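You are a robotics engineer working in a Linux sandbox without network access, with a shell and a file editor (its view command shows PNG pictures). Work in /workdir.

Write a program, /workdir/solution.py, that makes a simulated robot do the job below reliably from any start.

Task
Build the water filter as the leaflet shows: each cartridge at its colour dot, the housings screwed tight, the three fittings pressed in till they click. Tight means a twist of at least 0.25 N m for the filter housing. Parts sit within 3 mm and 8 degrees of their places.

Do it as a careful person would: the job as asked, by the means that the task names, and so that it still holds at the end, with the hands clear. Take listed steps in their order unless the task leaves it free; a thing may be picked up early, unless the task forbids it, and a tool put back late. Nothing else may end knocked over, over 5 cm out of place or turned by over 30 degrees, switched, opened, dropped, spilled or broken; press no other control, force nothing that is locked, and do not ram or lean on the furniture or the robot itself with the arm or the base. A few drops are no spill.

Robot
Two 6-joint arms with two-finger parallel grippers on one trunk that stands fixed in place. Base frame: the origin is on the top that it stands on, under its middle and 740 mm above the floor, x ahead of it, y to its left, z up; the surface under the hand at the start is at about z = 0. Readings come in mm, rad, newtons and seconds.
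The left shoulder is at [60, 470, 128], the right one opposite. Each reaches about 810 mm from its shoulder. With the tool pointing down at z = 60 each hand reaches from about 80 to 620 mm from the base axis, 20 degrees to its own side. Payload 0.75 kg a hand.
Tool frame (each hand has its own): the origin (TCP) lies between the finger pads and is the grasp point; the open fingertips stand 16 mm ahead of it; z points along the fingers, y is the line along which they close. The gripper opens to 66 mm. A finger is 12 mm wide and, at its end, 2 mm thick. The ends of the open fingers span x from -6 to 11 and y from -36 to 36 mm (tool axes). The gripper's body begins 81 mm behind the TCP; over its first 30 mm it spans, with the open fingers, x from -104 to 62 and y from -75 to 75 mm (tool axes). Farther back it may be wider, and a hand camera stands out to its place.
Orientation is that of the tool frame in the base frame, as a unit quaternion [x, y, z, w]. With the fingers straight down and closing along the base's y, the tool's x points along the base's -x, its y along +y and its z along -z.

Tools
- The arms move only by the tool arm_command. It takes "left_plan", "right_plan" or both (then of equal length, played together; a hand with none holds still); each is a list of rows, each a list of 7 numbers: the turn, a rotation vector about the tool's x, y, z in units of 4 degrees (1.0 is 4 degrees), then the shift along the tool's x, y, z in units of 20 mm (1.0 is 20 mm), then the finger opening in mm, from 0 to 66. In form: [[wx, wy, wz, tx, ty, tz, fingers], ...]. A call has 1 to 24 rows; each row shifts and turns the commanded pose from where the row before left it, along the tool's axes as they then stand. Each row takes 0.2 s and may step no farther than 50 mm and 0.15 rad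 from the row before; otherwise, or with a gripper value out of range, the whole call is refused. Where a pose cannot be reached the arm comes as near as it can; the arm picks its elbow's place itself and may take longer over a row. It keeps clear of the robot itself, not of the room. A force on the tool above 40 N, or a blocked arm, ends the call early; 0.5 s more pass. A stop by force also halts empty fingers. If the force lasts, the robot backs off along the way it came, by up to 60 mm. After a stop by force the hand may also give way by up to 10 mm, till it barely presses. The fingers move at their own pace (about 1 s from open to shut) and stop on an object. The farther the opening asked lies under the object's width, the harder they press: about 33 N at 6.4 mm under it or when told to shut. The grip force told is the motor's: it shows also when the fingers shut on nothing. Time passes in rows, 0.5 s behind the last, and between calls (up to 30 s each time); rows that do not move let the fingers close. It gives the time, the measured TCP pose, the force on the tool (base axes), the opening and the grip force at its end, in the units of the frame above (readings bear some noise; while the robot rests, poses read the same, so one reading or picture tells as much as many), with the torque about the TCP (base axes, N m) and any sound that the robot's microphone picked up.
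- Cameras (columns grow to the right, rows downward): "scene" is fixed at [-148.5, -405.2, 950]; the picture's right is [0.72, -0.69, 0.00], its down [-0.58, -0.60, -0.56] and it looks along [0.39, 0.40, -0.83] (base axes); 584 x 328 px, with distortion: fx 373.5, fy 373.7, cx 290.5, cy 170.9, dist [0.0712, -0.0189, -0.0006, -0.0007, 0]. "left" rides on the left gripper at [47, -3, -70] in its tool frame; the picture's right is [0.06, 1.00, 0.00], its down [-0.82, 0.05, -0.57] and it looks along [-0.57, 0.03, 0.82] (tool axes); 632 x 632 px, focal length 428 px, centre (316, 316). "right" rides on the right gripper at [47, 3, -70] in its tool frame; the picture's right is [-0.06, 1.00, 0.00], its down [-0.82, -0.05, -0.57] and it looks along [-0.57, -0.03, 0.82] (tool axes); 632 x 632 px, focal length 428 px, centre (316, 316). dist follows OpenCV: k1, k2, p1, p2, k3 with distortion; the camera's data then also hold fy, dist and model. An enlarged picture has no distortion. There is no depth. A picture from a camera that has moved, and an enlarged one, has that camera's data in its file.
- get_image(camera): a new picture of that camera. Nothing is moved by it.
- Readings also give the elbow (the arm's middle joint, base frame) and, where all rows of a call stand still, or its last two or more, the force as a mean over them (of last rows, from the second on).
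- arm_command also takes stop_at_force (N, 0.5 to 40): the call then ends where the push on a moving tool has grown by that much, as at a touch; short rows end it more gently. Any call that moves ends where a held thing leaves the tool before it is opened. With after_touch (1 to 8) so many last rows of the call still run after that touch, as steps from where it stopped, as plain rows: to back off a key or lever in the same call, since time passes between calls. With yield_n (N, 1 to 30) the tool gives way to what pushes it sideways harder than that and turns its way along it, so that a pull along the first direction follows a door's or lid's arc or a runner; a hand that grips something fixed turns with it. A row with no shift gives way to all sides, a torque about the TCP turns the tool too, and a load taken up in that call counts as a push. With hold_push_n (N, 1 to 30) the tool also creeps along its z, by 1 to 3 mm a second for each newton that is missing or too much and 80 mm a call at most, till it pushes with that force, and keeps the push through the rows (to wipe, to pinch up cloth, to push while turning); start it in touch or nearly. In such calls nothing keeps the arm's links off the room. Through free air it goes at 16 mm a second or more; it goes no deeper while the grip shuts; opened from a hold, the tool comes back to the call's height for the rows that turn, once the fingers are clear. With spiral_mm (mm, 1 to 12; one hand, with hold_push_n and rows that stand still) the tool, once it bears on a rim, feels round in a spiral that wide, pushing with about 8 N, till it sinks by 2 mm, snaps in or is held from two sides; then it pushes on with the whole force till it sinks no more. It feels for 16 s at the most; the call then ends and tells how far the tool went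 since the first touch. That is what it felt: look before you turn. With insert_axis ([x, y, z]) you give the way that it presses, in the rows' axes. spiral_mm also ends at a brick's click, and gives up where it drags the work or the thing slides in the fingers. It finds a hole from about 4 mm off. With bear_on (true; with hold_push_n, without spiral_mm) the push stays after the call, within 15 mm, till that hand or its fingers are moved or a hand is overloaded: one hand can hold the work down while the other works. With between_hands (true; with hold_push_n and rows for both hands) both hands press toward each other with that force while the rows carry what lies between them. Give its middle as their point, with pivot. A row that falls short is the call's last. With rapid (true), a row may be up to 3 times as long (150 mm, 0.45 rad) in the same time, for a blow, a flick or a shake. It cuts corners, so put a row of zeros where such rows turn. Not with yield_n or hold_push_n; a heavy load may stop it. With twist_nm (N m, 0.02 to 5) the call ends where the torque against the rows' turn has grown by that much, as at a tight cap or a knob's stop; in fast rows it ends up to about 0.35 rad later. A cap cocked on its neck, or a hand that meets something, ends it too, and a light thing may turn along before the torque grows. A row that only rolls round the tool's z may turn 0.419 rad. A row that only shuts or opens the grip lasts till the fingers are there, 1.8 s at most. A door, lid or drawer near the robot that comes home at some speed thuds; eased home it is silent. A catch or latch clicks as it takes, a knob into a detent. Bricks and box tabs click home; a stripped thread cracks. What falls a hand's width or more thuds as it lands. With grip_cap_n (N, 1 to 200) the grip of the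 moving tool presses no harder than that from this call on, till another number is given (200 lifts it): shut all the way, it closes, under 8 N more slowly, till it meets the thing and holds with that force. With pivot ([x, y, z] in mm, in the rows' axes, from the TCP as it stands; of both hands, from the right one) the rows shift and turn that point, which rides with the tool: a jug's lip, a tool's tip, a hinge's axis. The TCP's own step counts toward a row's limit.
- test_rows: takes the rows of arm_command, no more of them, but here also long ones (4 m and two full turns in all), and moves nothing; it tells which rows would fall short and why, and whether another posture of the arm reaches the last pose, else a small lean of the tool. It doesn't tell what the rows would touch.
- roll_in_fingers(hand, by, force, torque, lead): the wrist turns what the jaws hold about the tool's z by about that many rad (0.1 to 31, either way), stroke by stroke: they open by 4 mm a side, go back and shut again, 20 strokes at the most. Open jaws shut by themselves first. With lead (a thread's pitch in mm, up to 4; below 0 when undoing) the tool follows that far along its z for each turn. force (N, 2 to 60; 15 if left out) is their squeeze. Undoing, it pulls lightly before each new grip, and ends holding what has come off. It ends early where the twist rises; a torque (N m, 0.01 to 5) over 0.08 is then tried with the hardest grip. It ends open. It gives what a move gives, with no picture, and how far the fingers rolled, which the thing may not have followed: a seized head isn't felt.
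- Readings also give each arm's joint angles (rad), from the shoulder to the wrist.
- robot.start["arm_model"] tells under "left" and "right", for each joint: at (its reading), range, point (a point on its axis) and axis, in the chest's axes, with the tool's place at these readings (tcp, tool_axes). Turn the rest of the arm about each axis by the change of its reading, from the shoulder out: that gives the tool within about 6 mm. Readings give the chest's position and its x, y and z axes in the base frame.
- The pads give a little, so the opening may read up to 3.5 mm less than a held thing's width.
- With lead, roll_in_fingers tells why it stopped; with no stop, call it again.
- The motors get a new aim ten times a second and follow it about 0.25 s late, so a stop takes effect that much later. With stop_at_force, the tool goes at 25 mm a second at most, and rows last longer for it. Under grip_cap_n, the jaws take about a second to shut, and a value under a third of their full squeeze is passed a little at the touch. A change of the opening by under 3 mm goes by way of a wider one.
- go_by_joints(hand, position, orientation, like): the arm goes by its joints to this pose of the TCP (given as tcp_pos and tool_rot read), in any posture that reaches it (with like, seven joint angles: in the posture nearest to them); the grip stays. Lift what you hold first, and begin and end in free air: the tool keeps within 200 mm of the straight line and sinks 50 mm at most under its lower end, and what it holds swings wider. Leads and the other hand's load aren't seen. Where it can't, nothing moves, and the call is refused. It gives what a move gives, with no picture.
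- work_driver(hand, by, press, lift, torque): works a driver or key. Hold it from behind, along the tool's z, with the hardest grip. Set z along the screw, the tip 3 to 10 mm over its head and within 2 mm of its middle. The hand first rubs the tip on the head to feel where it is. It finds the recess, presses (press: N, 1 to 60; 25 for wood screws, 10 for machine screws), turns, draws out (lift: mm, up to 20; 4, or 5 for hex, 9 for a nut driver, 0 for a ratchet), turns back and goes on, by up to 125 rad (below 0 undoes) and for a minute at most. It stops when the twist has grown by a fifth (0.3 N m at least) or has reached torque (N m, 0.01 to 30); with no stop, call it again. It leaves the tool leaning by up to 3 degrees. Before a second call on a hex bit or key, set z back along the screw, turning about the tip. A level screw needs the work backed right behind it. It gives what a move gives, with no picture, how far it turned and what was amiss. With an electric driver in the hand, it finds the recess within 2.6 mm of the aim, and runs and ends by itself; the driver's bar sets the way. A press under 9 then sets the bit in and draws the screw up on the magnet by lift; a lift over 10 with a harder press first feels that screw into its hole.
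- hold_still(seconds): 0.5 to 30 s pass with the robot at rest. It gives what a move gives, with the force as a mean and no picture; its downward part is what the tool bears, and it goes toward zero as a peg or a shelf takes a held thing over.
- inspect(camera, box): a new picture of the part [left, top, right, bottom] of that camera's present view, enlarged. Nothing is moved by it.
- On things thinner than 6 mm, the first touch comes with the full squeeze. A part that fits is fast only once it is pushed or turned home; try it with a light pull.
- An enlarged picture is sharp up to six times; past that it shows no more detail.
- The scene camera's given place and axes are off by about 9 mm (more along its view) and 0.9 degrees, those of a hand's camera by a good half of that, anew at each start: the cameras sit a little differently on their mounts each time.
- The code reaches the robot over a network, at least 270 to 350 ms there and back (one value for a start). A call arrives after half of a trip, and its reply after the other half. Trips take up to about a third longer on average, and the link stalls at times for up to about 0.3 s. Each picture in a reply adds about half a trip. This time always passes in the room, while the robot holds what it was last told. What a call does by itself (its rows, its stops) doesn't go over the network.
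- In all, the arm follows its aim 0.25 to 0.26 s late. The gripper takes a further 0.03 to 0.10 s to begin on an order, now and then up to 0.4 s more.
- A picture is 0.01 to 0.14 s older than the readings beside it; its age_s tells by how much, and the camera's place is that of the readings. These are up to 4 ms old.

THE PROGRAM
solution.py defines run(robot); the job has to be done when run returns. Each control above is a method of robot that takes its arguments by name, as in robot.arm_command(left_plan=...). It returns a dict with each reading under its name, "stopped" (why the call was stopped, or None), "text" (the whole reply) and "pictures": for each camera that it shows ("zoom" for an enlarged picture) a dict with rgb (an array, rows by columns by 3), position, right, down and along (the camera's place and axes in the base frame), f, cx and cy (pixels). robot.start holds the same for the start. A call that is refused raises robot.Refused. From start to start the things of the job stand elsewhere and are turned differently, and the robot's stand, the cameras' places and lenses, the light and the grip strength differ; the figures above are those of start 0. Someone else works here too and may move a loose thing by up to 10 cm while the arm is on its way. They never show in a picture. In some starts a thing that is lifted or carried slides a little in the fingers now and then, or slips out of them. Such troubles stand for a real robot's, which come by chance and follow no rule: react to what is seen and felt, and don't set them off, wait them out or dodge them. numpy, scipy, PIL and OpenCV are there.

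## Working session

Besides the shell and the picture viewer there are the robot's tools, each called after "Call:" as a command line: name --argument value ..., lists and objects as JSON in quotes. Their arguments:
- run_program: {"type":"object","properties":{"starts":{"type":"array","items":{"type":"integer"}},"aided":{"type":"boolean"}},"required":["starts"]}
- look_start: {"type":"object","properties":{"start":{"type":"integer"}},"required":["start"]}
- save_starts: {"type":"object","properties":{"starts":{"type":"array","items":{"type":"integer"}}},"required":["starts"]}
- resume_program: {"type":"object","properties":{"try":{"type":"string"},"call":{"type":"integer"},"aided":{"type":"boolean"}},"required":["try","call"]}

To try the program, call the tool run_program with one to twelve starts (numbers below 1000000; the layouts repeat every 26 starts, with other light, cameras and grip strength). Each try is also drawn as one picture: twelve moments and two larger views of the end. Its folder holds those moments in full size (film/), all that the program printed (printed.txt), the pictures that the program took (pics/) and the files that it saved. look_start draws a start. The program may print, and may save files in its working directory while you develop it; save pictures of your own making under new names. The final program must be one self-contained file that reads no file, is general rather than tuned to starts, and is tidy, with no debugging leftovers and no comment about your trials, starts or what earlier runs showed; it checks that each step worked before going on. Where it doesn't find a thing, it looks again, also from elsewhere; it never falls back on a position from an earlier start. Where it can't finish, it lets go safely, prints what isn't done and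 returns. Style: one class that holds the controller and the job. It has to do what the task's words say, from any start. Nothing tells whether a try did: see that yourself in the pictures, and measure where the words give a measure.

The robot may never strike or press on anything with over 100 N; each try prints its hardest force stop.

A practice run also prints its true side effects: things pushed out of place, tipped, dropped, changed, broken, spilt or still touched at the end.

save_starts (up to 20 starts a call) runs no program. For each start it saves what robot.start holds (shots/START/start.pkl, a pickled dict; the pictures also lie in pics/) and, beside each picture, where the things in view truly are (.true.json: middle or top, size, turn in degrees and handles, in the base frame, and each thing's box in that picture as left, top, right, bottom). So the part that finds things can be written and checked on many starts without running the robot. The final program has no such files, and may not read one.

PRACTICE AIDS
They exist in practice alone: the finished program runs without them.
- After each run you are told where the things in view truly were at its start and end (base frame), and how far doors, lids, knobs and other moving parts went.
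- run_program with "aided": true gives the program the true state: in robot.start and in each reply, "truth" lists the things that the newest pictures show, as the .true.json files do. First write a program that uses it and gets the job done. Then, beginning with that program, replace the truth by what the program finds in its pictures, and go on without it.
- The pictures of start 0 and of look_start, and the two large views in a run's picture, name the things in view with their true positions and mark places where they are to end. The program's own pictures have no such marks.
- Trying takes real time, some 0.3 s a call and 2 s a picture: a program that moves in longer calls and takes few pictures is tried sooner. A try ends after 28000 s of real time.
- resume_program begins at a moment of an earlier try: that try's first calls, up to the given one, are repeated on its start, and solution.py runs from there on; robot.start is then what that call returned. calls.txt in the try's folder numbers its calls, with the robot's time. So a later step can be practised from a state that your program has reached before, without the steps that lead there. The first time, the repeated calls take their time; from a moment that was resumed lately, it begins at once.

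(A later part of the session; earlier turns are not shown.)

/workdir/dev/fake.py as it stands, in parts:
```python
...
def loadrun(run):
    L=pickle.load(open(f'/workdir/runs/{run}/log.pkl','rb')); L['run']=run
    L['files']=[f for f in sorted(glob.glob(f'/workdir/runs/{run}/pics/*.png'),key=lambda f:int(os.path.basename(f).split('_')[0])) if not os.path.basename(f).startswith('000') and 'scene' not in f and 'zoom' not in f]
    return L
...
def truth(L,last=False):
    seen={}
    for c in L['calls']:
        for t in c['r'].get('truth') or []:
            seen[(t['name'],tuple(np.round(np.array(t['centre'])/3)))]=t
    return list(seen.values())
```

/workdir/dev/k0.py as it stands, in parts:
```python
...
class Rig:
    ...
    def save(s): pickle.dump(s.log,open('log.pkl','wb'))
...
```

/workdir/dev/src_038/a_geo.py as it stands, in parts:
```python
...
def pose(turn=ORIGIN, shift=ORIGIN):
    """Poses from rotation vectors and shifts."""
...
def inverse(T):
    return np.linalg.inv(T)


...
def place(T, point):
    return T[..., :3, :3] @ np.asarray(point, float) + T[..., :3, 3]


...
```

Call:
run_program --starts '[104,105,106,107,108,109,110,111,112,113,114,115]' --aided false

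```text
start 104: the program ran to its end; ended at 2589 s after 1011 calls; force stops 0; side effects: none; picture: runs/038_start104/film.png
truly, at the start (base frame, mm): water filter base middle [303.0, 78.0, 26.0], turned 5.0 degrees; housing seal middle [283.0, 277.0, 31.0], turned -90.0 degrees; orange filter cartridge middle [412.0, 495.0, 50.0], turned 147.0 degrees; housing seal middle [368.0, 277.0, 31.0], turned -90.0 degrees; black filter cartridge middle [593.0, 461.0, 50.0], turned 16.0 degrees; housing seal middle [453.0, 277.0, 31.0], turned -90.0 degrees; green filter cartridge middle [192.0, 309.0, 50.0], turned -112.0 degrees; filter housing middle [274.0, -300.0, 80.0], turned -136.0 degrees; filter housing middle [365.0, -277.0, 80.0], turned -71.0 degrees; filter housing middle [456.0, -311.0, 80.0], turned 105.0 degrees; inlet elbow middle [329.0, -119.0, 8.0], turned 63.0 degrees; filter spout middle [194.0, -92.0, 10.0], turned 101.0 degrees; drain stopper middle [220.0, -431.0, 16.0], turned -126.0 degrees; housing board middle [368.0, -310.0, 10.0], turned -90.0 degrees; cartridge board middle [368.0, 330.0, 14.0], turned -90.0 degrees; water filter leaflet middle [627.0, 10.0, 133.0], turned -90.0 degrees
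truly, at the end (base frame, mm): water filter base middle [292.0, 77.0, 26.0], turned 6.0 degrees; housing seal middle [208.0, 68.0, 31.0], turned -143.0 degrees; orange filter cartridge middle [208.0, 67.0, 78.0], turned -78.0 degrees; housing seal middle [292.0, 76.0, 31.0], turned -83.0 degrees; black filter cartridge middle [293.0, 77.0, 78.0], turned -128.0 degrees; housing seal middle [377.0, 87.0, 31.0], turned -80.0 degrees; green filter cartridge middle [377.0, 86.0, 78.0], turned -77.0 degrees; filter housing middle [292.0, 77.0, 93.0], turned -152.0 degrees; filter housing middle [208.0, 67.0, 93.0], turned -47.0 degrees; filter housing middle [377.0, 86.0, 93.0], turned 134.0 degrees; inlet elbow middle [150.0, 52.0, 49.0], turned 10.0 degrees; filter spout middle [438.0, 91.0, 112.0], turned 10.0 degrees; drain stopper middle [439.0, 65.0, 44.0], turned 90.0 degrees; cartridge board middle [368.0, 330.0, 14.0], turned -90.0 degrees; housing board middle [368.0, -310.0, 10.0], turned -90.0 degrees
Setback: the elbow sticks
Setback: the elbow holds on to the base
Setback: the elbow has to be put in anew
Setback: the elbow holds on to the base
Setback: the elbow does not sit right
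The filter is built.

start 105: the program ran to its end; ended at 2470 s after 987 calls; force stops 0; side effects: none; picture: runs/038_start105/film.png
truly, at the start (base frame, mm): water filter base middle [345.0, 6.0, 26.0], turned 68.0 degrees; housing seal middle [283.0, 277.0, 31.0], turned -90.0 degrees; orange filter cartridge middle [368.0, 390.0, 55.0], turned -90.0 degrees; housing seal middle [368.0, 277.0, 31.0], turned -90.0 degrees; black filter cartridge middle [453.0, 390.0, 55.0], turned -90.0 degrees; housing seal middle [453.0, 277.0, 31.0], turned -90.0 degrees; green filter cartridge middle [449.0, 520.0, 50.0], turned -21.0 degrees; filter housing middle [295.0, -295.0, 80.0], turned -170.0 degrees; filter housing middle [368.0, -250.0, 80.0], turned -90.0 degrees; filter housing middle [479.0, -298.0, 80.0], turned 72.0 degrees; inlet elbow middle [560.0, -370.0, 8.0], turned -18.0 degrees; filter spout middle [255.0, -449.0, 10.0], turned 4.0 degrees; drain stopper middle [460.0, -480.0, 16.0], turned -30.0 degrees; cartridge board middle [368.0, 330.0, 14.0], turned -90.0 degrees; housing board middle [368.0, -310.0, 10.0], turned -90.0 degrees; water filter leaflet middle [626.0, 27.0, 133.0], turned -91.0 degrees
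truly, at the end (base frame, mm): water filter base middle [345.0, 7.0, 26.0], turned 68.0 degrees; housing seal middle [377.0, 87.0, 31.0], turned 9.0 degrees; filter housing middle [345.0, 7.0, 93.0], turned 56.0 degrees; filter housing middle [314.0, -72.0, 93.0], turned 60.0 degrees; filter housing middle [377.0, 86.0, 93.0], turned 42.0 degrees; inlet elbow middle [299.0, -131.0, 49.0], turned 67.0 degrees; filter spout middle [402.0, 142.0, 112.0], turned 69.0 degrees; drain stopper middle [426.0, 131.0, 44.0], turned 142.0 degrees; cartridge board middle [368.0, 330.0, 14.0], turned -90.0 degrees; housing board middle [368.0, -310.0, 10.0], turned -90.0 degrees
Setback: there is no way to bring the stopper to its place
The filter is built.

start 106: the program ran to its end; ended at 2114 s after 775 calls; force stops 0; side effects: none; picture: runs/038_start106/film.png
truly, at the start (base frame, mm): water filter base middle [303.0, 52.0, 26.0], turned -65.0 degrees; housing seal middle [236.0, 311.0, 31.0], turned -90.0 degrees; orange filter cartridge middle [244.0, 529.0, 50.0], turned -174.0 degrees; housing seal middle [321.0, 310.0, 31.0], turned -90.0 degrees; black filter cartridge middle [393.0, 544.0, 50.0], turned 92.0 degrees; housing seal middle [406.0, 310.0, 31.0], turned -90.0 degrees; green filter cartridge middle [236.0, 424.0, 55.0], turned -90.0 degrees; filter housing middle [231.0, -255.0, 80.0], turned -70.0 degrees; filter housing middle [336.0, -189.0, 80.0], turned 158.0 degrees; filter housing middle [405.0, -297.0, 80.0], turned 8.0 degrees; inlet elbow middle [560.0, -238.0, 8.0], turned 32.0 degrees; filter spout middle [266.0, -368.0, 25.0], turned 59.0 degrees; drain stopper middle [76.0, -294.0, 16.0], turned 84.0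 degrees; cartridge board middle [321.0, 363.0, 14.0], turned -90.0 degrees; water filter leaflet middle [568.0, 60.0, 133.0], turned -90.0 degrees; housing board middle [318.0, -260.0, 10.0], turned -90.0 degrees
truly, at the end (base frame, mm): water filter base middle [303.0, 52.0, 26.0], turned -65.0 degrees; orange filter cartridge middle [267.0, 129.0, 78.0], turned -89.0 degrees; black filter cartridge middle [303.0, 52.0, 78.0], turned -148.0 degrees; green filter cartridge middle [339.0, -25.0, 78.0], turned -5.0 degrees; filter housing middle [303.0, 52.0, 93.0], turned -128.0 degrees; filter housing middle [267.0, 129.0, 93.0], turned -125.0 degrees; filter housing middle [339.0, -25.0, 93.0], turned 12.0 degrees; inlet elbow middle [234.0, 179.0, 49.0], turned -60.0 degrees; filter spout middle [362.0, -79.0, 112.0], turned -67.0 degrees; drain stopper middle [339.0, -91.0, 44.0], turned -146.0 degrees; cartridge board middle [321.0, 363.0, 14.0], turned -90.0 degrees; housing board middle [318.0, -260.0, 10.0], turned -90.0 degrees
Setback: the elbow is not where it was
The filter is built.

start 107: the program ran to its end; ended at 2069 s after 806 calls; force stops 0; side effects: none; picture: runs/038_start107/film.png
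truly, at the start (base frame, mm): water filter base middle [325.0, 7.0, 26.0], turned -77.0 degrees; housing seal middle [283.0, 277.0, 31.0], turned -90.0 degrees; orange filter cartridge middle [362.0, 476.0, 50.0], turned -52.0 degrees; housing seal middle [368.0, 277.0, 31.0], turned -90.0 degrees; black filter cartridge middle [443.0, 464.0, 50.0], turned 55.0 degrees; housing seal middle [453.0, 277.0, 31.0], turned -90.0 degrees; green filter cartridge middle [196.0, 458.0, 50.0], turned -51.0 degrees; filter housing middle [308.0, -338.0, 80.0], turned 108.0 degrees; filter housing middle [347.0, -237.0, 80.0], turned -157.0 degrees; filter housing middle [461.0, -281.0, 80.0], turned 81.0 degrees; inlet elbow middle [172.0, -47.0, 8.0], turned -68.0 degrees; filter spout middle [123.0, -262.0, 10.0], turned 102.0 degrees; drain stopper middle [528.0, -343.0, 16.0], turned -16.0 degrees; cartridge board middle [368.0, 330.0, 14.0], turned -90.0 degrees; housing board middle [368.0, -310.0, 10.0], turned -90.0 degrees; water filter leaflet middle [625.0, 32.0, 133.0], turned -88.0 degrees
truly, at the end (base frame, mm): water filter base middle [325.0, 8.0, 26.0], turned -77.0 degrees; housing seal middle [305.0, 91.0, 31.0], turned -166.0 degrees; orange filter cartridge middle [305.0, 90.0, 78.0], turned -98.0 degrees; housing seal middle [324.0, 8.0, 31.0], turned -164.0 degrees; black filter cartridge middle [325.0, 7.0, 78.0], turned 111.0 degrees; green filter cartridge middle [344.0, -75.0, 78.0], turned 111.0 degrees; filter housing middle [344.0, -75.0, 93.0], turned -21.0 degrees; filter housing middle [305.0, 90.0, 93.0], turned -91.0 degrees; filter housing middle [325.0, 8.0, 93.0], turned 71.0 degrees; inlet elbow middle [284.0, 146.0, 49.0],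 turned -74.0 degrees; filter spout middle [355.0, -134.0, 112.0], turned -78.0 degrees; drain stopper middle [330.0, -140.0, 44.0], turned -139.0 degrees; cartridge board middle [368.0, 330.0, 14.0], turned -90.0 degrees; housing board middle [368.0, -310.0, 10.0], turned -90.0 degrees
The filter is built.

start 108: the program ran to its end; ended at 1911 s after 729 calls; force stops 0; side effects: none; picture: runs/038_start108/film.png
truly, at the start (base frame, mm): water filter base middle [263.0, 65.0, 26.0], turned 150.0 degrees; housing seal middle [290.0, 358.0, 31.0], turned -83.0 degrees; orange filter cartridge middle [361.0, 480.0, 55.0], turned -83.0 degrees; housing seal middle [375.0, 368.0, 31.0], turned -83.0 degrees; black filter cartridge middle [446.0, 490.0, 55.0], turned -83.0 degrees; housing seal middle [459.0, 378.0, 31.0], turned -83.0 degrees; green filter cartridge middle [59.0, 324.0, 50.0], turned 59.0 degrees; filter housing middle [252.0, -237.0, 80.0], turned 0.0 degrees; filter housing middle [348.0, -274.0, 80.0], turned 170.0 degrees; filter housing middle [421.0, -162.0, 80.0], turned -137.0 degrees; inlet elbow middle [392.0, -452.0, 8.0], turned 143.0 degrees; filter spout middle [563.0, -406.0, 10.0], turned 31.0 degrees; drain stopper middle [423.0, -390.0, 16.0], turned 3.0 degrees; housing board middle [319.0, -225.0, 10.0], turned -94.0 degrees; water filter leaflet middle [584.0, 9.0, 133.0], turned -90.0 degrees; cartridge board middle [368.0, 421.0, 14.0], turned -83.0 degrees
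truly, at the end (base frame, mm): water filter base middle [264.0, 65.0, 26.0], turned 150.0 degrees; housing seal middle [337.0, 22.0, 31.0], turned 44.0 degrees; orange filter cartridge middle [337.0, 22.0, 78.0], turned -158.0 degrees; housing seal middle [264.0, 65.0, 31.0], turned -120.0 degrees; black filter cartridge middle [264.0, 65.0, 78.0], turned 157.0 degrees; housing seal middle [190.0, 107.0, 31.0], turned -118.0 degrees; green filter cartridge middle [190.0, 107.0, 78.0], turned -166.0 degrees; filter housing middle [264.0, 65.0, 93.0], turned 65.0 degrees; filter housing middle [190.0, 107.0, 93.0], turned 106.0 degrees; filter housing middle [337.0, 22.0, 93.0], turned -145.0 degrees; inlet elbow middle [393.0, -1.0, 49.0], turned 149.0 degrees; filter spout middle [140.0, 139.0, 112.0], turned 148.0 degrees; drain stopper middle [152.0, 162.0, 44.0], turned 148.0 degrees; cartridge board middle [368.0, 421.0, 14.0], turned -83.0 degrees; housing board middle [319.0, -225.0, 10.0], turned -94.0 degrees
Setback: there is no way to bring the stopper to its place
The filter is built.

start 109: the program ran to its end; ended at 1966 s after 733 calls; force stops 0; side effects: none; picture: runs/038_start109/film.png
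truly, at the start (base frame, mm): water filter base middle [331.0, 105.0, 26.0], turned -15.0 degrees; housing seal middle [305.0, 379.0, 31.0], turned -95.0 degrees; orange filter cartridge middle [400.0, 484.0, 55.0], turned -95.0 degrees; housing seal middle [390.0, 371.0, 31.0], turned -95.0 degrees; black filter cartridge middle [484.0, 476.0, 55.0], turned -95.0 degrees; housing seal middle [475.0, 364.0, 31.0], turned -95.0 degrees; green filter cartridge middle [96.0, 324.0, 50.0], turned -19.0 degrees; filter housing middle [285.0, -172.0, 80.0], turned 22.0 degrees; filter housing middle [413.0, -200.0, 80.0], turned 145.0 degrees; filter housing middle [442.0, -312.0, 80.0], turned 11.0 degrees; inlet elbow middle [246.0, -441.0, 8.0], turned 141.0 degrees; filter spout middle [470.0, -446.0, 10.0], turned -162.0 degrees; drain stopper middle [313.0, -23.0, 16.0], turned -129.0 degrees; cartridge board middle [395.0, 424.0, 14.0], turned -95.0 degrees; housing board middle [368.0, -260.0, 10.0], turned -90.0 degrees; water filter leaflet middle [618.0, 60.0, 133.0], turned -90.0 degrees
truly, at the end (base frame, mm): water filter base middle [332.0, 104.0, 26.0], turned -15.0 degrees; housing seal middle [331.0, 104.0, 31.0], turned -136.0 degrees; orange filter cartridge middle [250.0, 125.0, 78.0], turned -36.0 degrees; black filter cartridge middle [332.0, 103.0, 78.0], turned 130.0 degrees; green filter cartridge middle [414.0, 82.0, 78.0], turned -140.0 degrees; filter housing middle [249.0, 126.0, 93.0], turned 61.0 degrees; filter housing middle [332.0, 104.0, 93.0], turned -132.0 degrees; filter housing middle [414.0, 81.0, 93.0], turned 20.0 degrees; inlet elbow middle [190.0, 133.0, 49.0], turned -13.0 degrees; filter spout middle [472.0, 64.0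, 112.0], turned -14.0 degrees; drain stopper middle [464.0, 39.0, 44.0], turned 156.0 degrees; cartridge board middle [394.0, 424.0, 14.0], turned -95.0 degrees; housing board middle [368.0, -260.0, 10.0], turned -90.0 degrees
The filter is built.

start 110: the program ran to its end; ended at 2236 s after 851 calls; force stops 0; side effects: none; picture: runs/038_start110/film.png
truly, at the start (base frame, mm): water filter base middle [285.0, -1.0, 26.0], turned 177.0 degrees; housing seal middle [283.0, 277.0, 31.0], turned -90.0 degrees; orange filter cartridge middle [368.0, 390.0, 55.0], turned -90.0 degrees; housing seal middle [368.0, 277.0, 31.0], turned -90.0 degrees; black filter cartridge middle [445.0, 520.0, 50.0], turned -176.0 degrees; housing seal middle [453.0, 277.0, 31.0], turned -90.0 degrees; green filter cartridge middle [159.0, 342.0, 50.0], turned 129.0 degrees; filter housing middle [342.0, -342.0, 80.0], turned -28.0 degrees; filter housing middle [368.0, -250.0, 80.0], turned -90.0 degrees; filter housing middle [462.0, -259.0, 80.0], turned 77.0 degrees; filter spout middle [644.0, -387.0, 10.0], turned 172.0 degrees; drain stopper middle [158.0, -100.0, 16.0], turned 152.0 degrees; cartridge board middle [368.0, 330.0, 14.0], turned -90.0 degrees; housing board middle [368.0, -310.0, 10.0], turned -90.0 degrees; water filter leaflet middle [623.0, 1.0, 133.0], turned -90.0 degrees
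truly, at the end (base frame, mm): water filter base middle [285.0, 1.0, 26.0], turned 178.0 degrees; orange filter cartridge middle [370.0, -2.0, 78.0], turned -92.0 degrees; black filter cartridge middle [285.0, 1.0, 78.0], turned 62.0 degrees; green filter cartridge middle [200.0, 3.0, 78.0], turned -66.0 degrees; filter housing middle [200.0, 4.0, 93.0], turned -51.0 degrees; filter housing middle [370.0, -2.0, 93.0], turned 65.0 degrees; filter housing middle [285.0, 1.0, 93.0], turned 54.0 degrees; inlet elbow middle [431.0, 4.0, 49.0], turned 177.0 degrees; filter spout middle [141.0, 8.0, 112.0], turned 177.0 degrees; drain stopper middle [141.0, 34.0, 44.0], turned 140.0 degrees; cartridge board middle [368.0, 330.0, 14.0], turned -90.0 degrees; housing board middle [368.0, -310.0, 10.0], turned -90.0 degrees
The filter is built.

start 111: the program ran to its end; ended at 2219 s after 841 calls; force stops 0; side effects: none; picture: runs/038_start111/film.png
truly, at the start (base frame, mm): water filter base middle [323.0, -93.0, 26.0], turned -170.0 degrees; housing seal middle [283.0, 277.0, 31.0], turned -90.0 degrees; housing seal middle [368.0, 277.0, 31.0], turned -90.0 degrees; housing seal middle [453.0, 277.0, 31.0], turned -90.0 degrees; green filter cartridge middle [272.0, 464.0, 50.0], turned -60.0 degrees; filter housing middle [283.0, -262.0, 80.0], turned -134.0 degrees; filter housing middle [368.0, -250.0, 80.0], turned -90.0 degrees; filter housing middle [481.0, -367.0, 80.0], turned -88.0 degrees; inlet elbow middle [339.0, -482.0, 8.0], turned -76.0 degrees; filter spout middle [539.0, -285.0, 10.0], turned 88.0 degrees; housing board middle [368.0, -310.0, 10.0], turned -90.0 degrees; cartridge board middle [368.0, 330.0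, 14.0], turned -90.0 degrees; water filter leaflet middle [621.0, 26.0, 133.0], turned -89.0 degrees
truly, at the end (base frame, mm): water filter base middle [322.0, -93.0, 26.0], turned -170.0 degrees; orange filter cartridge middle [406.0, -78.0, 78.0], turned 155.0 degrees; black filter cartridge middle [323.0, -93.0, 78.0], turned -149.0 degrees; housing seal middle [239.0, -108.0, 31.0], turned 98.0 degrees; green filter cartridge middle [239.0, -108.0, 78.0], turned 101.0 degrees; filter housing middle [322.0, -93.0, 93.0], turned 18.0 degrees; filter housing middle [406.0, -78.0, 93.0], turned -71.0 degrees; filter housing middle [239.0, -107.0, 93.0], turned 125.0 degrees; inlet elbow middle [464.0, -59.0, 49.0], turned -173.0 degrees; filter spout middle [179.0, -116.0, 112.0], turned -169.0 degrees; drain stopper middle [175.0, -90.0, 44.0], turned -64.0 degrees; cartridge board middle [368.0, 330.0, 14.0], turned -90.0 degrees; housing board middle [368.0, -310.0, 10.0], turned -90.0 degrees
The filter is built.

start 112: the program ran to its end; ended at 2276 s after 880 calls; force stops 0; side effects: none; picture: runs/038_start112/film.png
truly, at the start (base frame, mm): water filter base middle [270.0, 27.0, 26.0], turned -166.0 degrees; housing seal middle [283.0, 277.0, 31.0], turned -90.0 degrees; orange filter cartridge middle [384.0, 510.0, 50.0], turned -77.0 degrees; housing seal middle [368.0, 277.0, 31.0], turned -90.0 degrees; black filter cartridge middle [553.0, 421.0, 50.0], turned 97.0 degrees; housing seal middle [453.0, 277.0, 31.0], turned -90.0 degrees; green filter cartridge middle [189.0, 367.0, 50.0], turned -113.0 degrees; filter housing middle [283.0, -250.0, 80.0], turned -90.0 degrees; filter housing middle [393.0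, -246.0, 80.0], turned -96.0 degrees; filter housing middle [468.0, -294.0, 80.0], turned -104.0 degrees; inlet elbow middle [105.0, -222.0, 8.0], turned 54.0 degrees; filter spout middle [489.0, -47.0, 13.0], turned -170.0 degrees; drain stopper middle [513.0, -49.0, 9.0], turned 101.0 degrees; cartridge board middle [368.0, 330.0, 14.0], turned -90.0 degrees; water filter leaflet middle [623.0, 26.0, 133.0], turned -88.0 degrees; housing board middle [368.0, -310.0, 10.0], turned -90.0 degrees
truly, at the end (base frame, mm): water filter base middle [270.0, 29.0, 26.0], turned -166.0 degrees; orange filter cartridge middle [353.0, 48.0, 78.0], turned 177.0 degrees; black filter cartridge middle [270.0, 29.0, 78.0], turned -160.0 degrees; housing seal middle [188.0, 8.0, 31.0], turned -76.0 degrees; green filter cartridge middle [188.0, 8.0, 78.0], turned -128.0 degrees; filter housing middle [353.0, 49.0, 93.0], turned -111.0 degrees; filter housing middle [270.0, 29.0, 93.0], turned -74.0 degrees; filter housing middle [187.0, 8.0, 93.0], turned -67.0 degrees; inlet elbow middle [409.0, 71.0, 49.0], turned -168.0 degrees; filter spout middle [129.0, -4.0, 112.0], turned -168.0 degrees; drain stopper middle [122.0, 22.0, 44.0], turned 167.0 degrees; cartridge board middle [368.0, 330.0, 14.0], turned -90.0 degrees; housing board middle [368.0, -310.0, 10.0], turned -90.0 degrees
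Setback: the stopper is nowhere to be seen
Setback: there is no way to grip the stopper
The filter is built.

start 113: the program ran to its end; ended at 2229 s after 841 calls; force stops 0; side effects: none; picture: runs/038_start113/film.png
truly, at the start (base frame, mm): water filter base middle [244.0, 65.0, 26.0], turned -34.0 degrees; housing seal middle [283.0, 277.0, 31.0], turned -90.0 degrees; orange filter cartridge middle [275.0, 524.0, 50.0], turned -55.0 degrees; housing seal middle [368.0, 277.0, 31.0], turned -90.0 degrees; black filter cartridge middle [362.0, 500.0, 50.0], turned 72.0 degrees; housing seal middle [453.0, 277.0, 31.0], turned -90.0 degrees; green filter cartridge middle [99.0, 339.0, 50.0], turned 95.0 degrees; filter housing middle [219.0, -304.0, 80.0], turned -127.0 degrees; filter housing middle [321.0, -334.0, 80.0], turned 110.0 degrees; filter housing middle [408.0, -301.0, 80.0], turned -94.0 degrees; inlet elbow middle [312.0, -107.0, 8.0], turned -131.0 degrees; filter spout middle [485.0, -420.0, 10.0], turned 102.0 degrees; drain stopper middle [460.0, -66.0, 16.0], turned 122.0 degrees; cartridge board middle [368.0, 330.0, 14.0], turned -90.0 degrees; water filter leaflet middle [624.0, 42.0, 133.0], turned -89.0 degrees; housing board middle [320.0, -355.0, 10.0], turned -94.0 degrees
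truly, at the end (base frame, mm): water filter base middle [243.0, 67.0, 26.0], turned -34.0 degrees; housing seal middle [172.0, 114.0, 31.0], turned 57.0 degrees; orange filter cartridge middle [172.0, 114.0, 78.0], turned -88.0 degrees; housing seal middle [243.0, 67.0, 31.0], turned 149.0 degrees; black filter cartridge middle [243.0, 67.0, 78.0], turned 39.0 degrees; housing seal middle [313.0, 20.0, 31.0], turned 57.0 degrees; green filter cartridge middle [313.0, 20.0, 78.0], turned -74.0 degrees; filter housing middle [172.0, 114.0, 93.0], turned 16.0 degrees; filter housing middle [314.0, 20.0, 93.0], turned 99.0 degrees; filter housing middle [243.0, 67.0, 93.0], turned -104.0 degrees; inlet elbow middle [118.0, 140.0, 49.0], turned -33.0 degrees; filter spout middle [363.0, -15.0, 112.0], turned -32.0 degrees; drain stopper middle [348.0, -37.0, 44.0], turned 102.0 degrees; housing board middle [320.0, -355.0, 10.0], turned -94.0 degrees; cartridge board middle [368.0, 330.0, 14.0], turned -90.0 degrees
Setback: there is no free way for the left arm
Setback: the left arm stopped in row 12 (left hand): the held thing left the tool; the commanded pose is now the measured one
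The filter is built.

start 114: the program ran to its end; ended at 2296 s after 889 calls; force stops 0; side effects: none; picture: runs/038_start114/film.png
truly, at the start (base frame, mm): water filter base middle [256.0, 59.0, 26.0], turned 10.0 degrees; housing seal middle [278.0, 239.0, 31.0], turned -92.0 degrees; orange filter cartridge middle [328.0, 489.0, 50.0], turned -130.0 degrees; housing seal middle [363.0, 237.0, 31.0], turned -92.0 degrees; black filter cartridge middle [518.0, 452.0, 50.0], turned 53.0 degrees; housing seal middle [448.0, 234.0, 31.0], turned -92.0 degrees; green filter cartridge middle [209.0, 342.0, 50.0], turned 49.0 degrees; filter housing middle [295.0, -404.0, 80.0], turned -132.0 degrees; filter housing middle [383.0, -356.0, 80.0], turned 84.0 degrees; filter housing middle [396.0, -260.0, 80.0], turned 93.0 degrees; inlet elbow middle [279.0, -206.0, 8.0], turned -77.0 degrees; filter spout middle [388.0, -122.0, 10.0], turned 16.0 degrees; drain stopper middle [243.0, -252.0, 22.0], turned -60.0 degrees; cartridge board middle [364.0, 290.0, 14.0], turned -92.0 degrees; water filter leaflet middle [618.0, 10.0, 133.0], turned -90.0 degrees; housing board middle [390.0, -354.0, 10.0], turned -87.0 degrees
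truly, at the end (base frame, mm): water filter base middle [256.0, 60.0, 26.0], turned 9.0 degrees; housing seal middle [172.0, 46.0, 31.0], turned -78.0 degrees; orange filter cartridge middle [172.0, 45.0, 78.0], turned -63.0 degrees; housing seal middle [256.0, 59.0, 31.0], turned -79.0 degrees; black filter cartridge middle [256.0, 59.0, 78.0], turned -179.0 degrees; housing seal middle [339.0, 73.0, 31.0], turned -79.0 degrees; green filter cartridge middle [340.0, 74.0, 78.0], turned 178.0 degrees; filter housing middle [340.0, 74.0, 93.0], turned -160.0 degrees; filter housing middle [256.0, 60.0, 93.0], turned 89.0 degrees; filter housing middle [172.0, 46.0, 93.0], turned -114.0 degrees; inlet elbow middle [115.0, 27.0, 49.0], turned 10.0 degrees; filter spout middle [398.0, 81.0, 112.0], turned 6.0 degrees; drain stopper middle [404.0, 56.0, 44.0], turned -134.0 degrees; housing board middle [390.0, -354.0, 10.0], turned -87.0 degrees; cartridge board middle [364.0, 290.0, 14.0], turned -92.0 degrees
Setback: a pose is out of the left arm's reach
Setback: a pose is out of the left arm's reach
Setback: a pose is out of the left arm's reach
The filter is built.

start 115: the program ran to its end; ended at 2282 s after 819 calls; force stops 0; side effects: none; picture: runs/038_start115/film.png
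truly, at the start (base frame, mm): water filter base middle [238.0, -24.0, 26.0], turned -125.0 degrees; housing seal middle [274.0, 253.0, 31.0], turned -90.0 degrees; orange filter cartridge middle [456.0, 484.0, 50.0], turned 51.0 degrees; housing seal middle [359.0, 253.0, 31.0], turned -90.0 degrees; black filter cartridge middle [444.0, 366.0, 55.0], turned -90.0 degrees; housing seal middle [444.0, 253.0, 31.0], turned -90.0 degrees; green filter cartridge middle [242.0, 474.0, 50.0], turned 74.0 degrees; filter housing middle [249.0, -262.0, 80.0], turned -89.0 degrees; filter housing middle [335.0, -309.0, 80.0], turned 22.0 degrees; filter housing middle [419.0, -260.0, 80.0], turned -89.0 degrees; filter spout middle [400.0, -385.0, 89.0], turned -89.0 degrees; drain stopper middle [342.0, -467.0, 16.0], turned -22.0 degrees; housing board middle [335.0, -321.0, 10.0], turned -89.0 degrees; cartridge board middle [359.0, 306.0, 14.0], turned -90.0 degrees; water filter leaflet middle [609.0, 33.0, 133.0], turned -89.0 degrees
truly, at the end (base frame, mm): water filter base middle [238.0, -22.0, 26.0], turned -125.0 degrees; housing seal middle [288.0, 47.0, 31.0], turned 146.0 degrees; orange filter cartridge middle [286.0, 48.0, 78.0], turned 16.0 degrees; housing seal middle [238.0, -22.0, 31.0], turned 176.0 degrees; black filter cartridge middle [238.0, -23.0, 78.0], turned -170.0 degrees; housing seal middle [190.0, -91.0, 31.0], turned 55.0 degrees; green filter cartridge middle [189.0, -91.0, 78.0], turned 129.0 degrees; filter housing middle [287.0, 47.0, 93.0], turned -40.0 degrees; filter housing middle [189.0, -92.0, 93.0], turned -109.0 degrees; filter housing middle [238.0, -22.0, 93.0], turned -176.0 degrees; inlet elbow middle [314.0, 101.0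, 49.0], turned -125.0 degrees; filter spout middle [153.0, -140.0, 112.0], turned -125.0 degrees; drain stopper middle [132.0, -125.0, 44.0], turned -72.0 degrees; housing board middle [340.0, -314.0, 10.0], turned -87.0 degrees; cartridge board middle [359.0, 306.0, 14.0], turned -90.0 degrees
Setback: there is no way to grip the spout
The filter is built.
```

View /workdir/runs/038_start115/film.png

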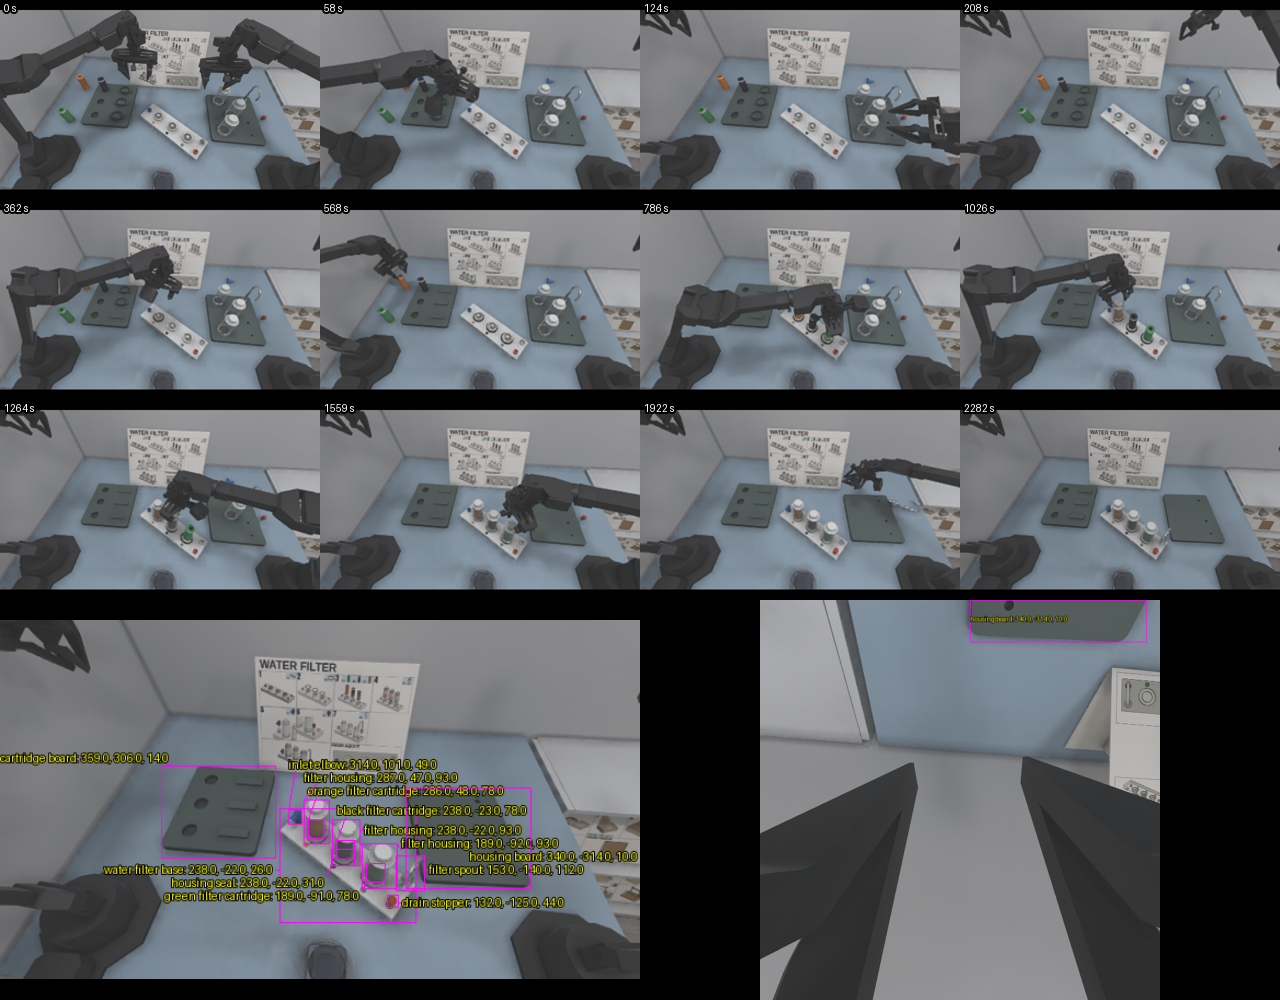

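```bash
cd /workdir/runs/038_start115; ls; ls film; head -5 calls.txt; ls pics | wc -l; ls pics | head -5; cat pics/$(ls pics | grep json | sed -n 10p)
```

```text
calls.txt
film
film.png
pics
printed.txt
solution.py
00_0s.png
01_58s.png
02_124s.png
03_208s.png
04_362s.png
05_568s.png
06_786s.png
07_1026s.png
08_1264s.png
09_1559s.png
10_1922s.png
11_2282s.png
1 1.0 s go_by_joints
2 5.2 s arm_command
3 6.3 s go_by_joints
4 10.2 s arm_command
5 14.4 s arm_command
426
000_left.json
000_left.png
000_right.json
000_right.png
000_scene.json
```

```bash
cd /workdir/dev; cat > /tmp/q.py <<'E'
import sys; sys.path.insert(0,'/workdir/dev')
from fake import *
seen={}
for d in sorted(glob.glob('/workdir/runs/02[4-9]_*')+glob.glob('/workdir/runs/03[0127]_*')):
    run=os.path.basename(d); k=int(run.split('start')[1])%26
    if k in seen or not os.path.exists(d+'/log.pkl'): continue
    L=loadrun(run); T=truth(L); o={}
    for t in T:
        for n in ('elbow','spout','stopper','housing board'):
            if n in t['name']: o.setdefault(n,t)
    if len(o)<4: continue
    seen[k]=1; b=o['housing board']; B=inverse(pose(np.radians(b['yaw'])*Z,np.multiply(b['centre'],(1,1,0))))
    print(k,run,[(n,place(B,o[n]['centre']).round().tolist()) for n in ('elbow','spout','stopper') if o[n]['centre'][2]>16.5])
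print(sorted(seen))
E
python /tmp/q.py
```

```text
25 024_start25 []
0 026_start0 []
3 026_start3 []
5 026_start5 []
8 026_start8 []
2 028_start28 [('spout', [108.0, -52.0, 25.0])]
11 028_start37 [('spout', [64.0, 65.0, 89.0])]
12 028_start38 []
13 028_start39 []
14 028_start40 []
15 028_start41 []
17 028_start43 [('spout', [106.0, -79.0, 19.0])]
18 028_start44 []
20 028_start46 []
1 029_start27 []
4 029_start30 []
6 029_start32 []
7 029_start33 []
9 029_start35 []
10 029_start36 [('stopper', [-109.0, -143.0, 22.0])]
16 030_start42 []
19 030_start45 []
21 030_start47 []
22 030_start48 []
23 030_start49 []
24 030_start50 []
[0, 1, 2, 3, 4, 5, 6, 7, 8, 9, 10, 11, 12, 13, 14, 15, 16, 17, 18, 19, 20, 21, 22, 23, 24, 25]
```

```bash
cd /workdir/runs; python - <<'E'
from PIL import Image
ims=[Image.open(f'038_start115/film/{f}') for f in ('03_208s.png','11_2282s.png')]
print(ims[0].size)
w,h=ims[0].size
o=Image.new('RGB',(1200,600))
for i,m in enumerate(ims): o.paste(m.crop((int(w*.58),int(h*.3),int(w*.88),int(h*.3+w*.3))).resize((600,600),Image.LANCZOS),(600*i,0))
o.save('/workdir/tmp/a.png')
E
```

```text
(640, 400)
```

View /workdir/tmp/a.png

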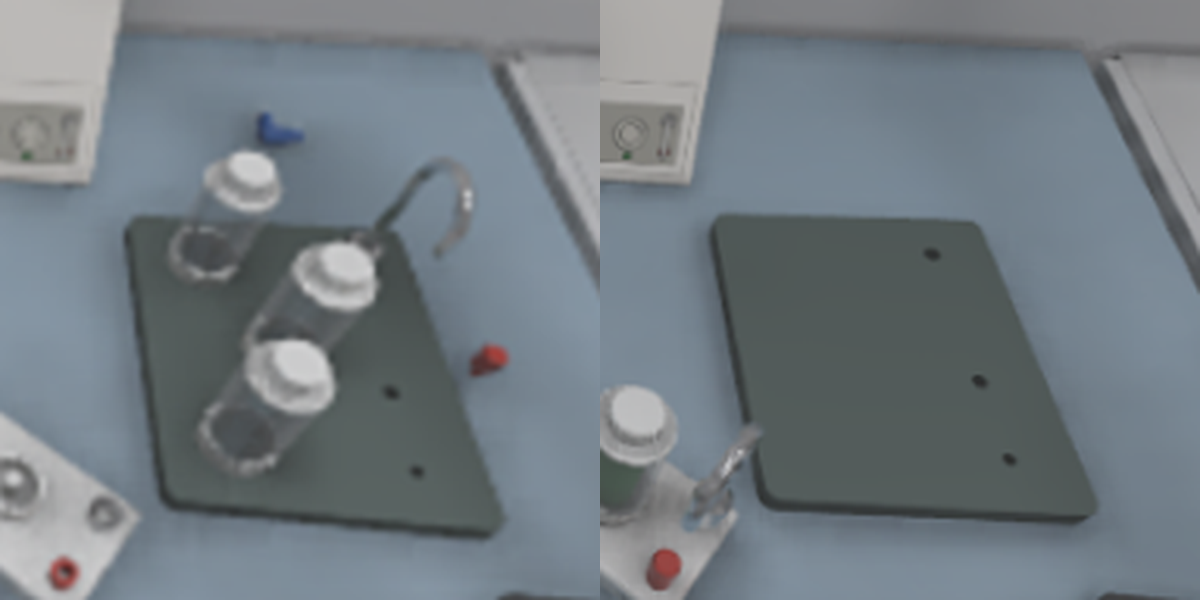

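```bash
cd /workdir/runs; grep -c "no way to bring the stopper" 0[23]*/printed.txt | grep -v ":0"; grep -c "out of the left arm's reach" 0[23]*/printed.txt | grep -v ":0"; cat > /workdir/dev/ps.py <<'E'
import sys,glob,os
from PIL import Image,ImageDraw
run,a,b=sys.argv[1],int(sys.argv[2]),int(sys.argv[3]); S=int(sys.argv[4]) if len(sys.argv)>4 else 160; n=1280//S
F=sorted(glob.glob(f'/workdir/runs/{run}/pics/*.png'),key=lambda f:int(os.path.basename(f).split('_')[0]))
F=F[a:b or None] if a<0 else [f for f in F if a<=int(os.path.basename(f).split('_')[0])<b]
o=Image.new('RGB',(S*n,S*-(-len(F)//n)))
for i,f in enumerate(F):
    m=Image.open(f).convert('RGB').resize((S,S),Image.LANCZOS); ImageDraw.Draw(m).text((2,2),os.path.basename(f)[:-4],fill='yellow'); o.paste(m,(i%n*S,i//n*S))
o.save('/workdir/tmp/a.png')
E
python /workdir/dev/ps.py 038_start108 -62 -14
```

```text
028_start38/printed.txt:1
029_start30/printed.txt:1
030_start27/printed.txt:1
031_start53/printed.txt:1
031_start56/printed.txt:1
032_start64/printed.txt:1
032_start68/printed.txt:8
032_start74/printed.txt:1
037_start90/printed.txt:1
038_start105/printed.txt:1
038_start108/printed.txt:1
028_start39/printed.txt:1
028_start46/printed.txt:1
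029_start51/printed.txt:1
038_start114/printed.txt:3
```

View /workdir/tmp/a.png

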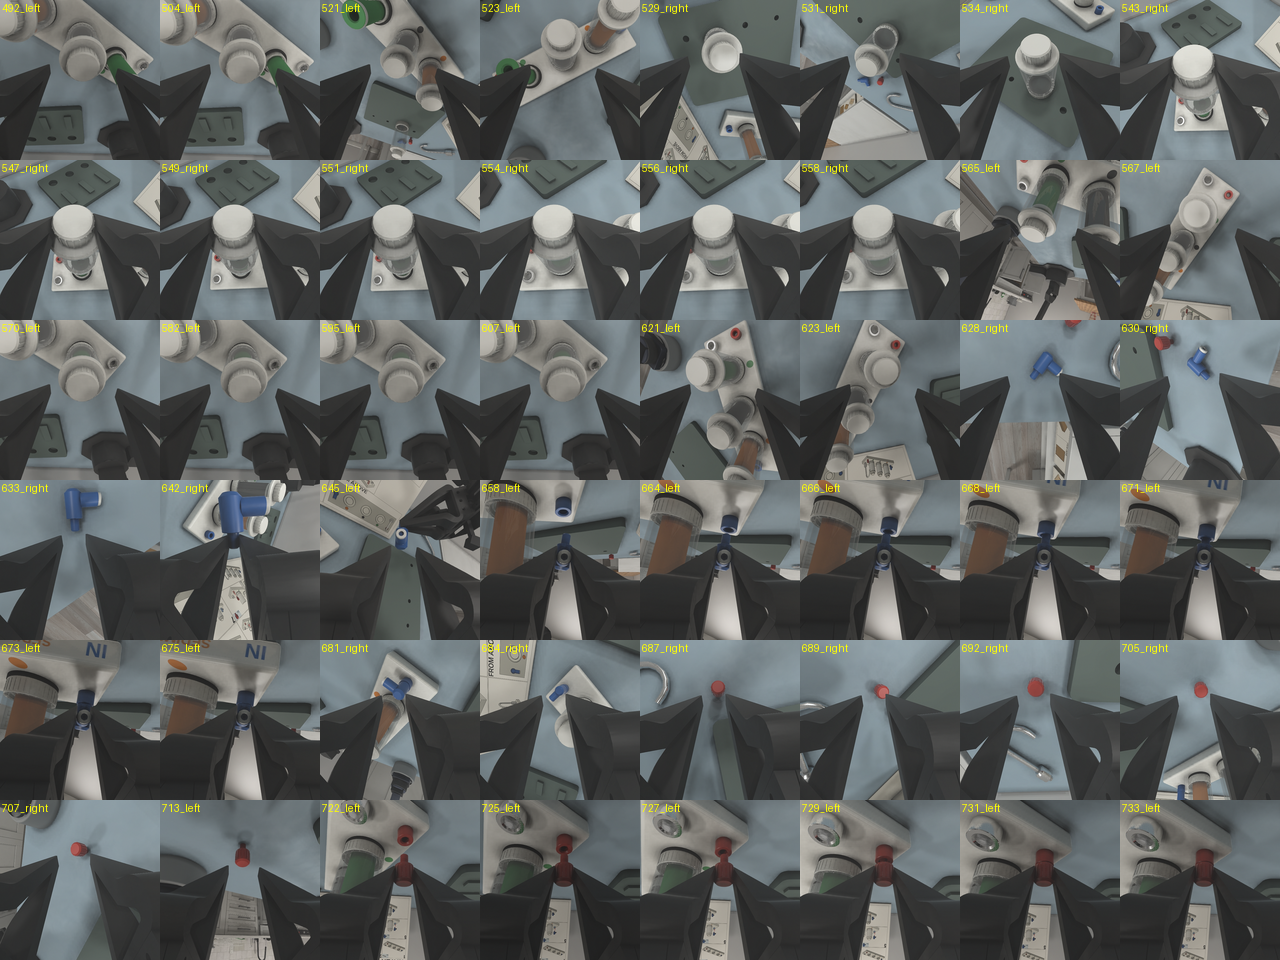

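```bash
cd /workdir/runs; grep go_by 038_start114/calls.txt | awk '{printf "%s(%s) ",$1,$2}'; echo; python /workdir/dev/ps.py 038_start114 -72 0; cp /workdir/tmp/a.png /workdir/tmp/b.png;  python /workdir/dev/ps.py 038_start104 -92 -20
```

```text
1(0.9) 3(5.9) 86(265.0) 133(365.6) 162(431.7) 190(493.3) 220(568.8) 251(645.0) 283(724.8) 285(730.8) 386(1007.3) 391(1019.0) 393(1024.8) 489(1279.4) 494(1289.8) 497(1298.2) 595(1552.0) 601(1566.8) 604(1575.3) 677(1764.9) 684(1782.3) 702(1833.0) 704(1838.8) 756(1970.9) 793(2051.8) 831(2140.8) 836(2153.0) 838(2159.0) 
```

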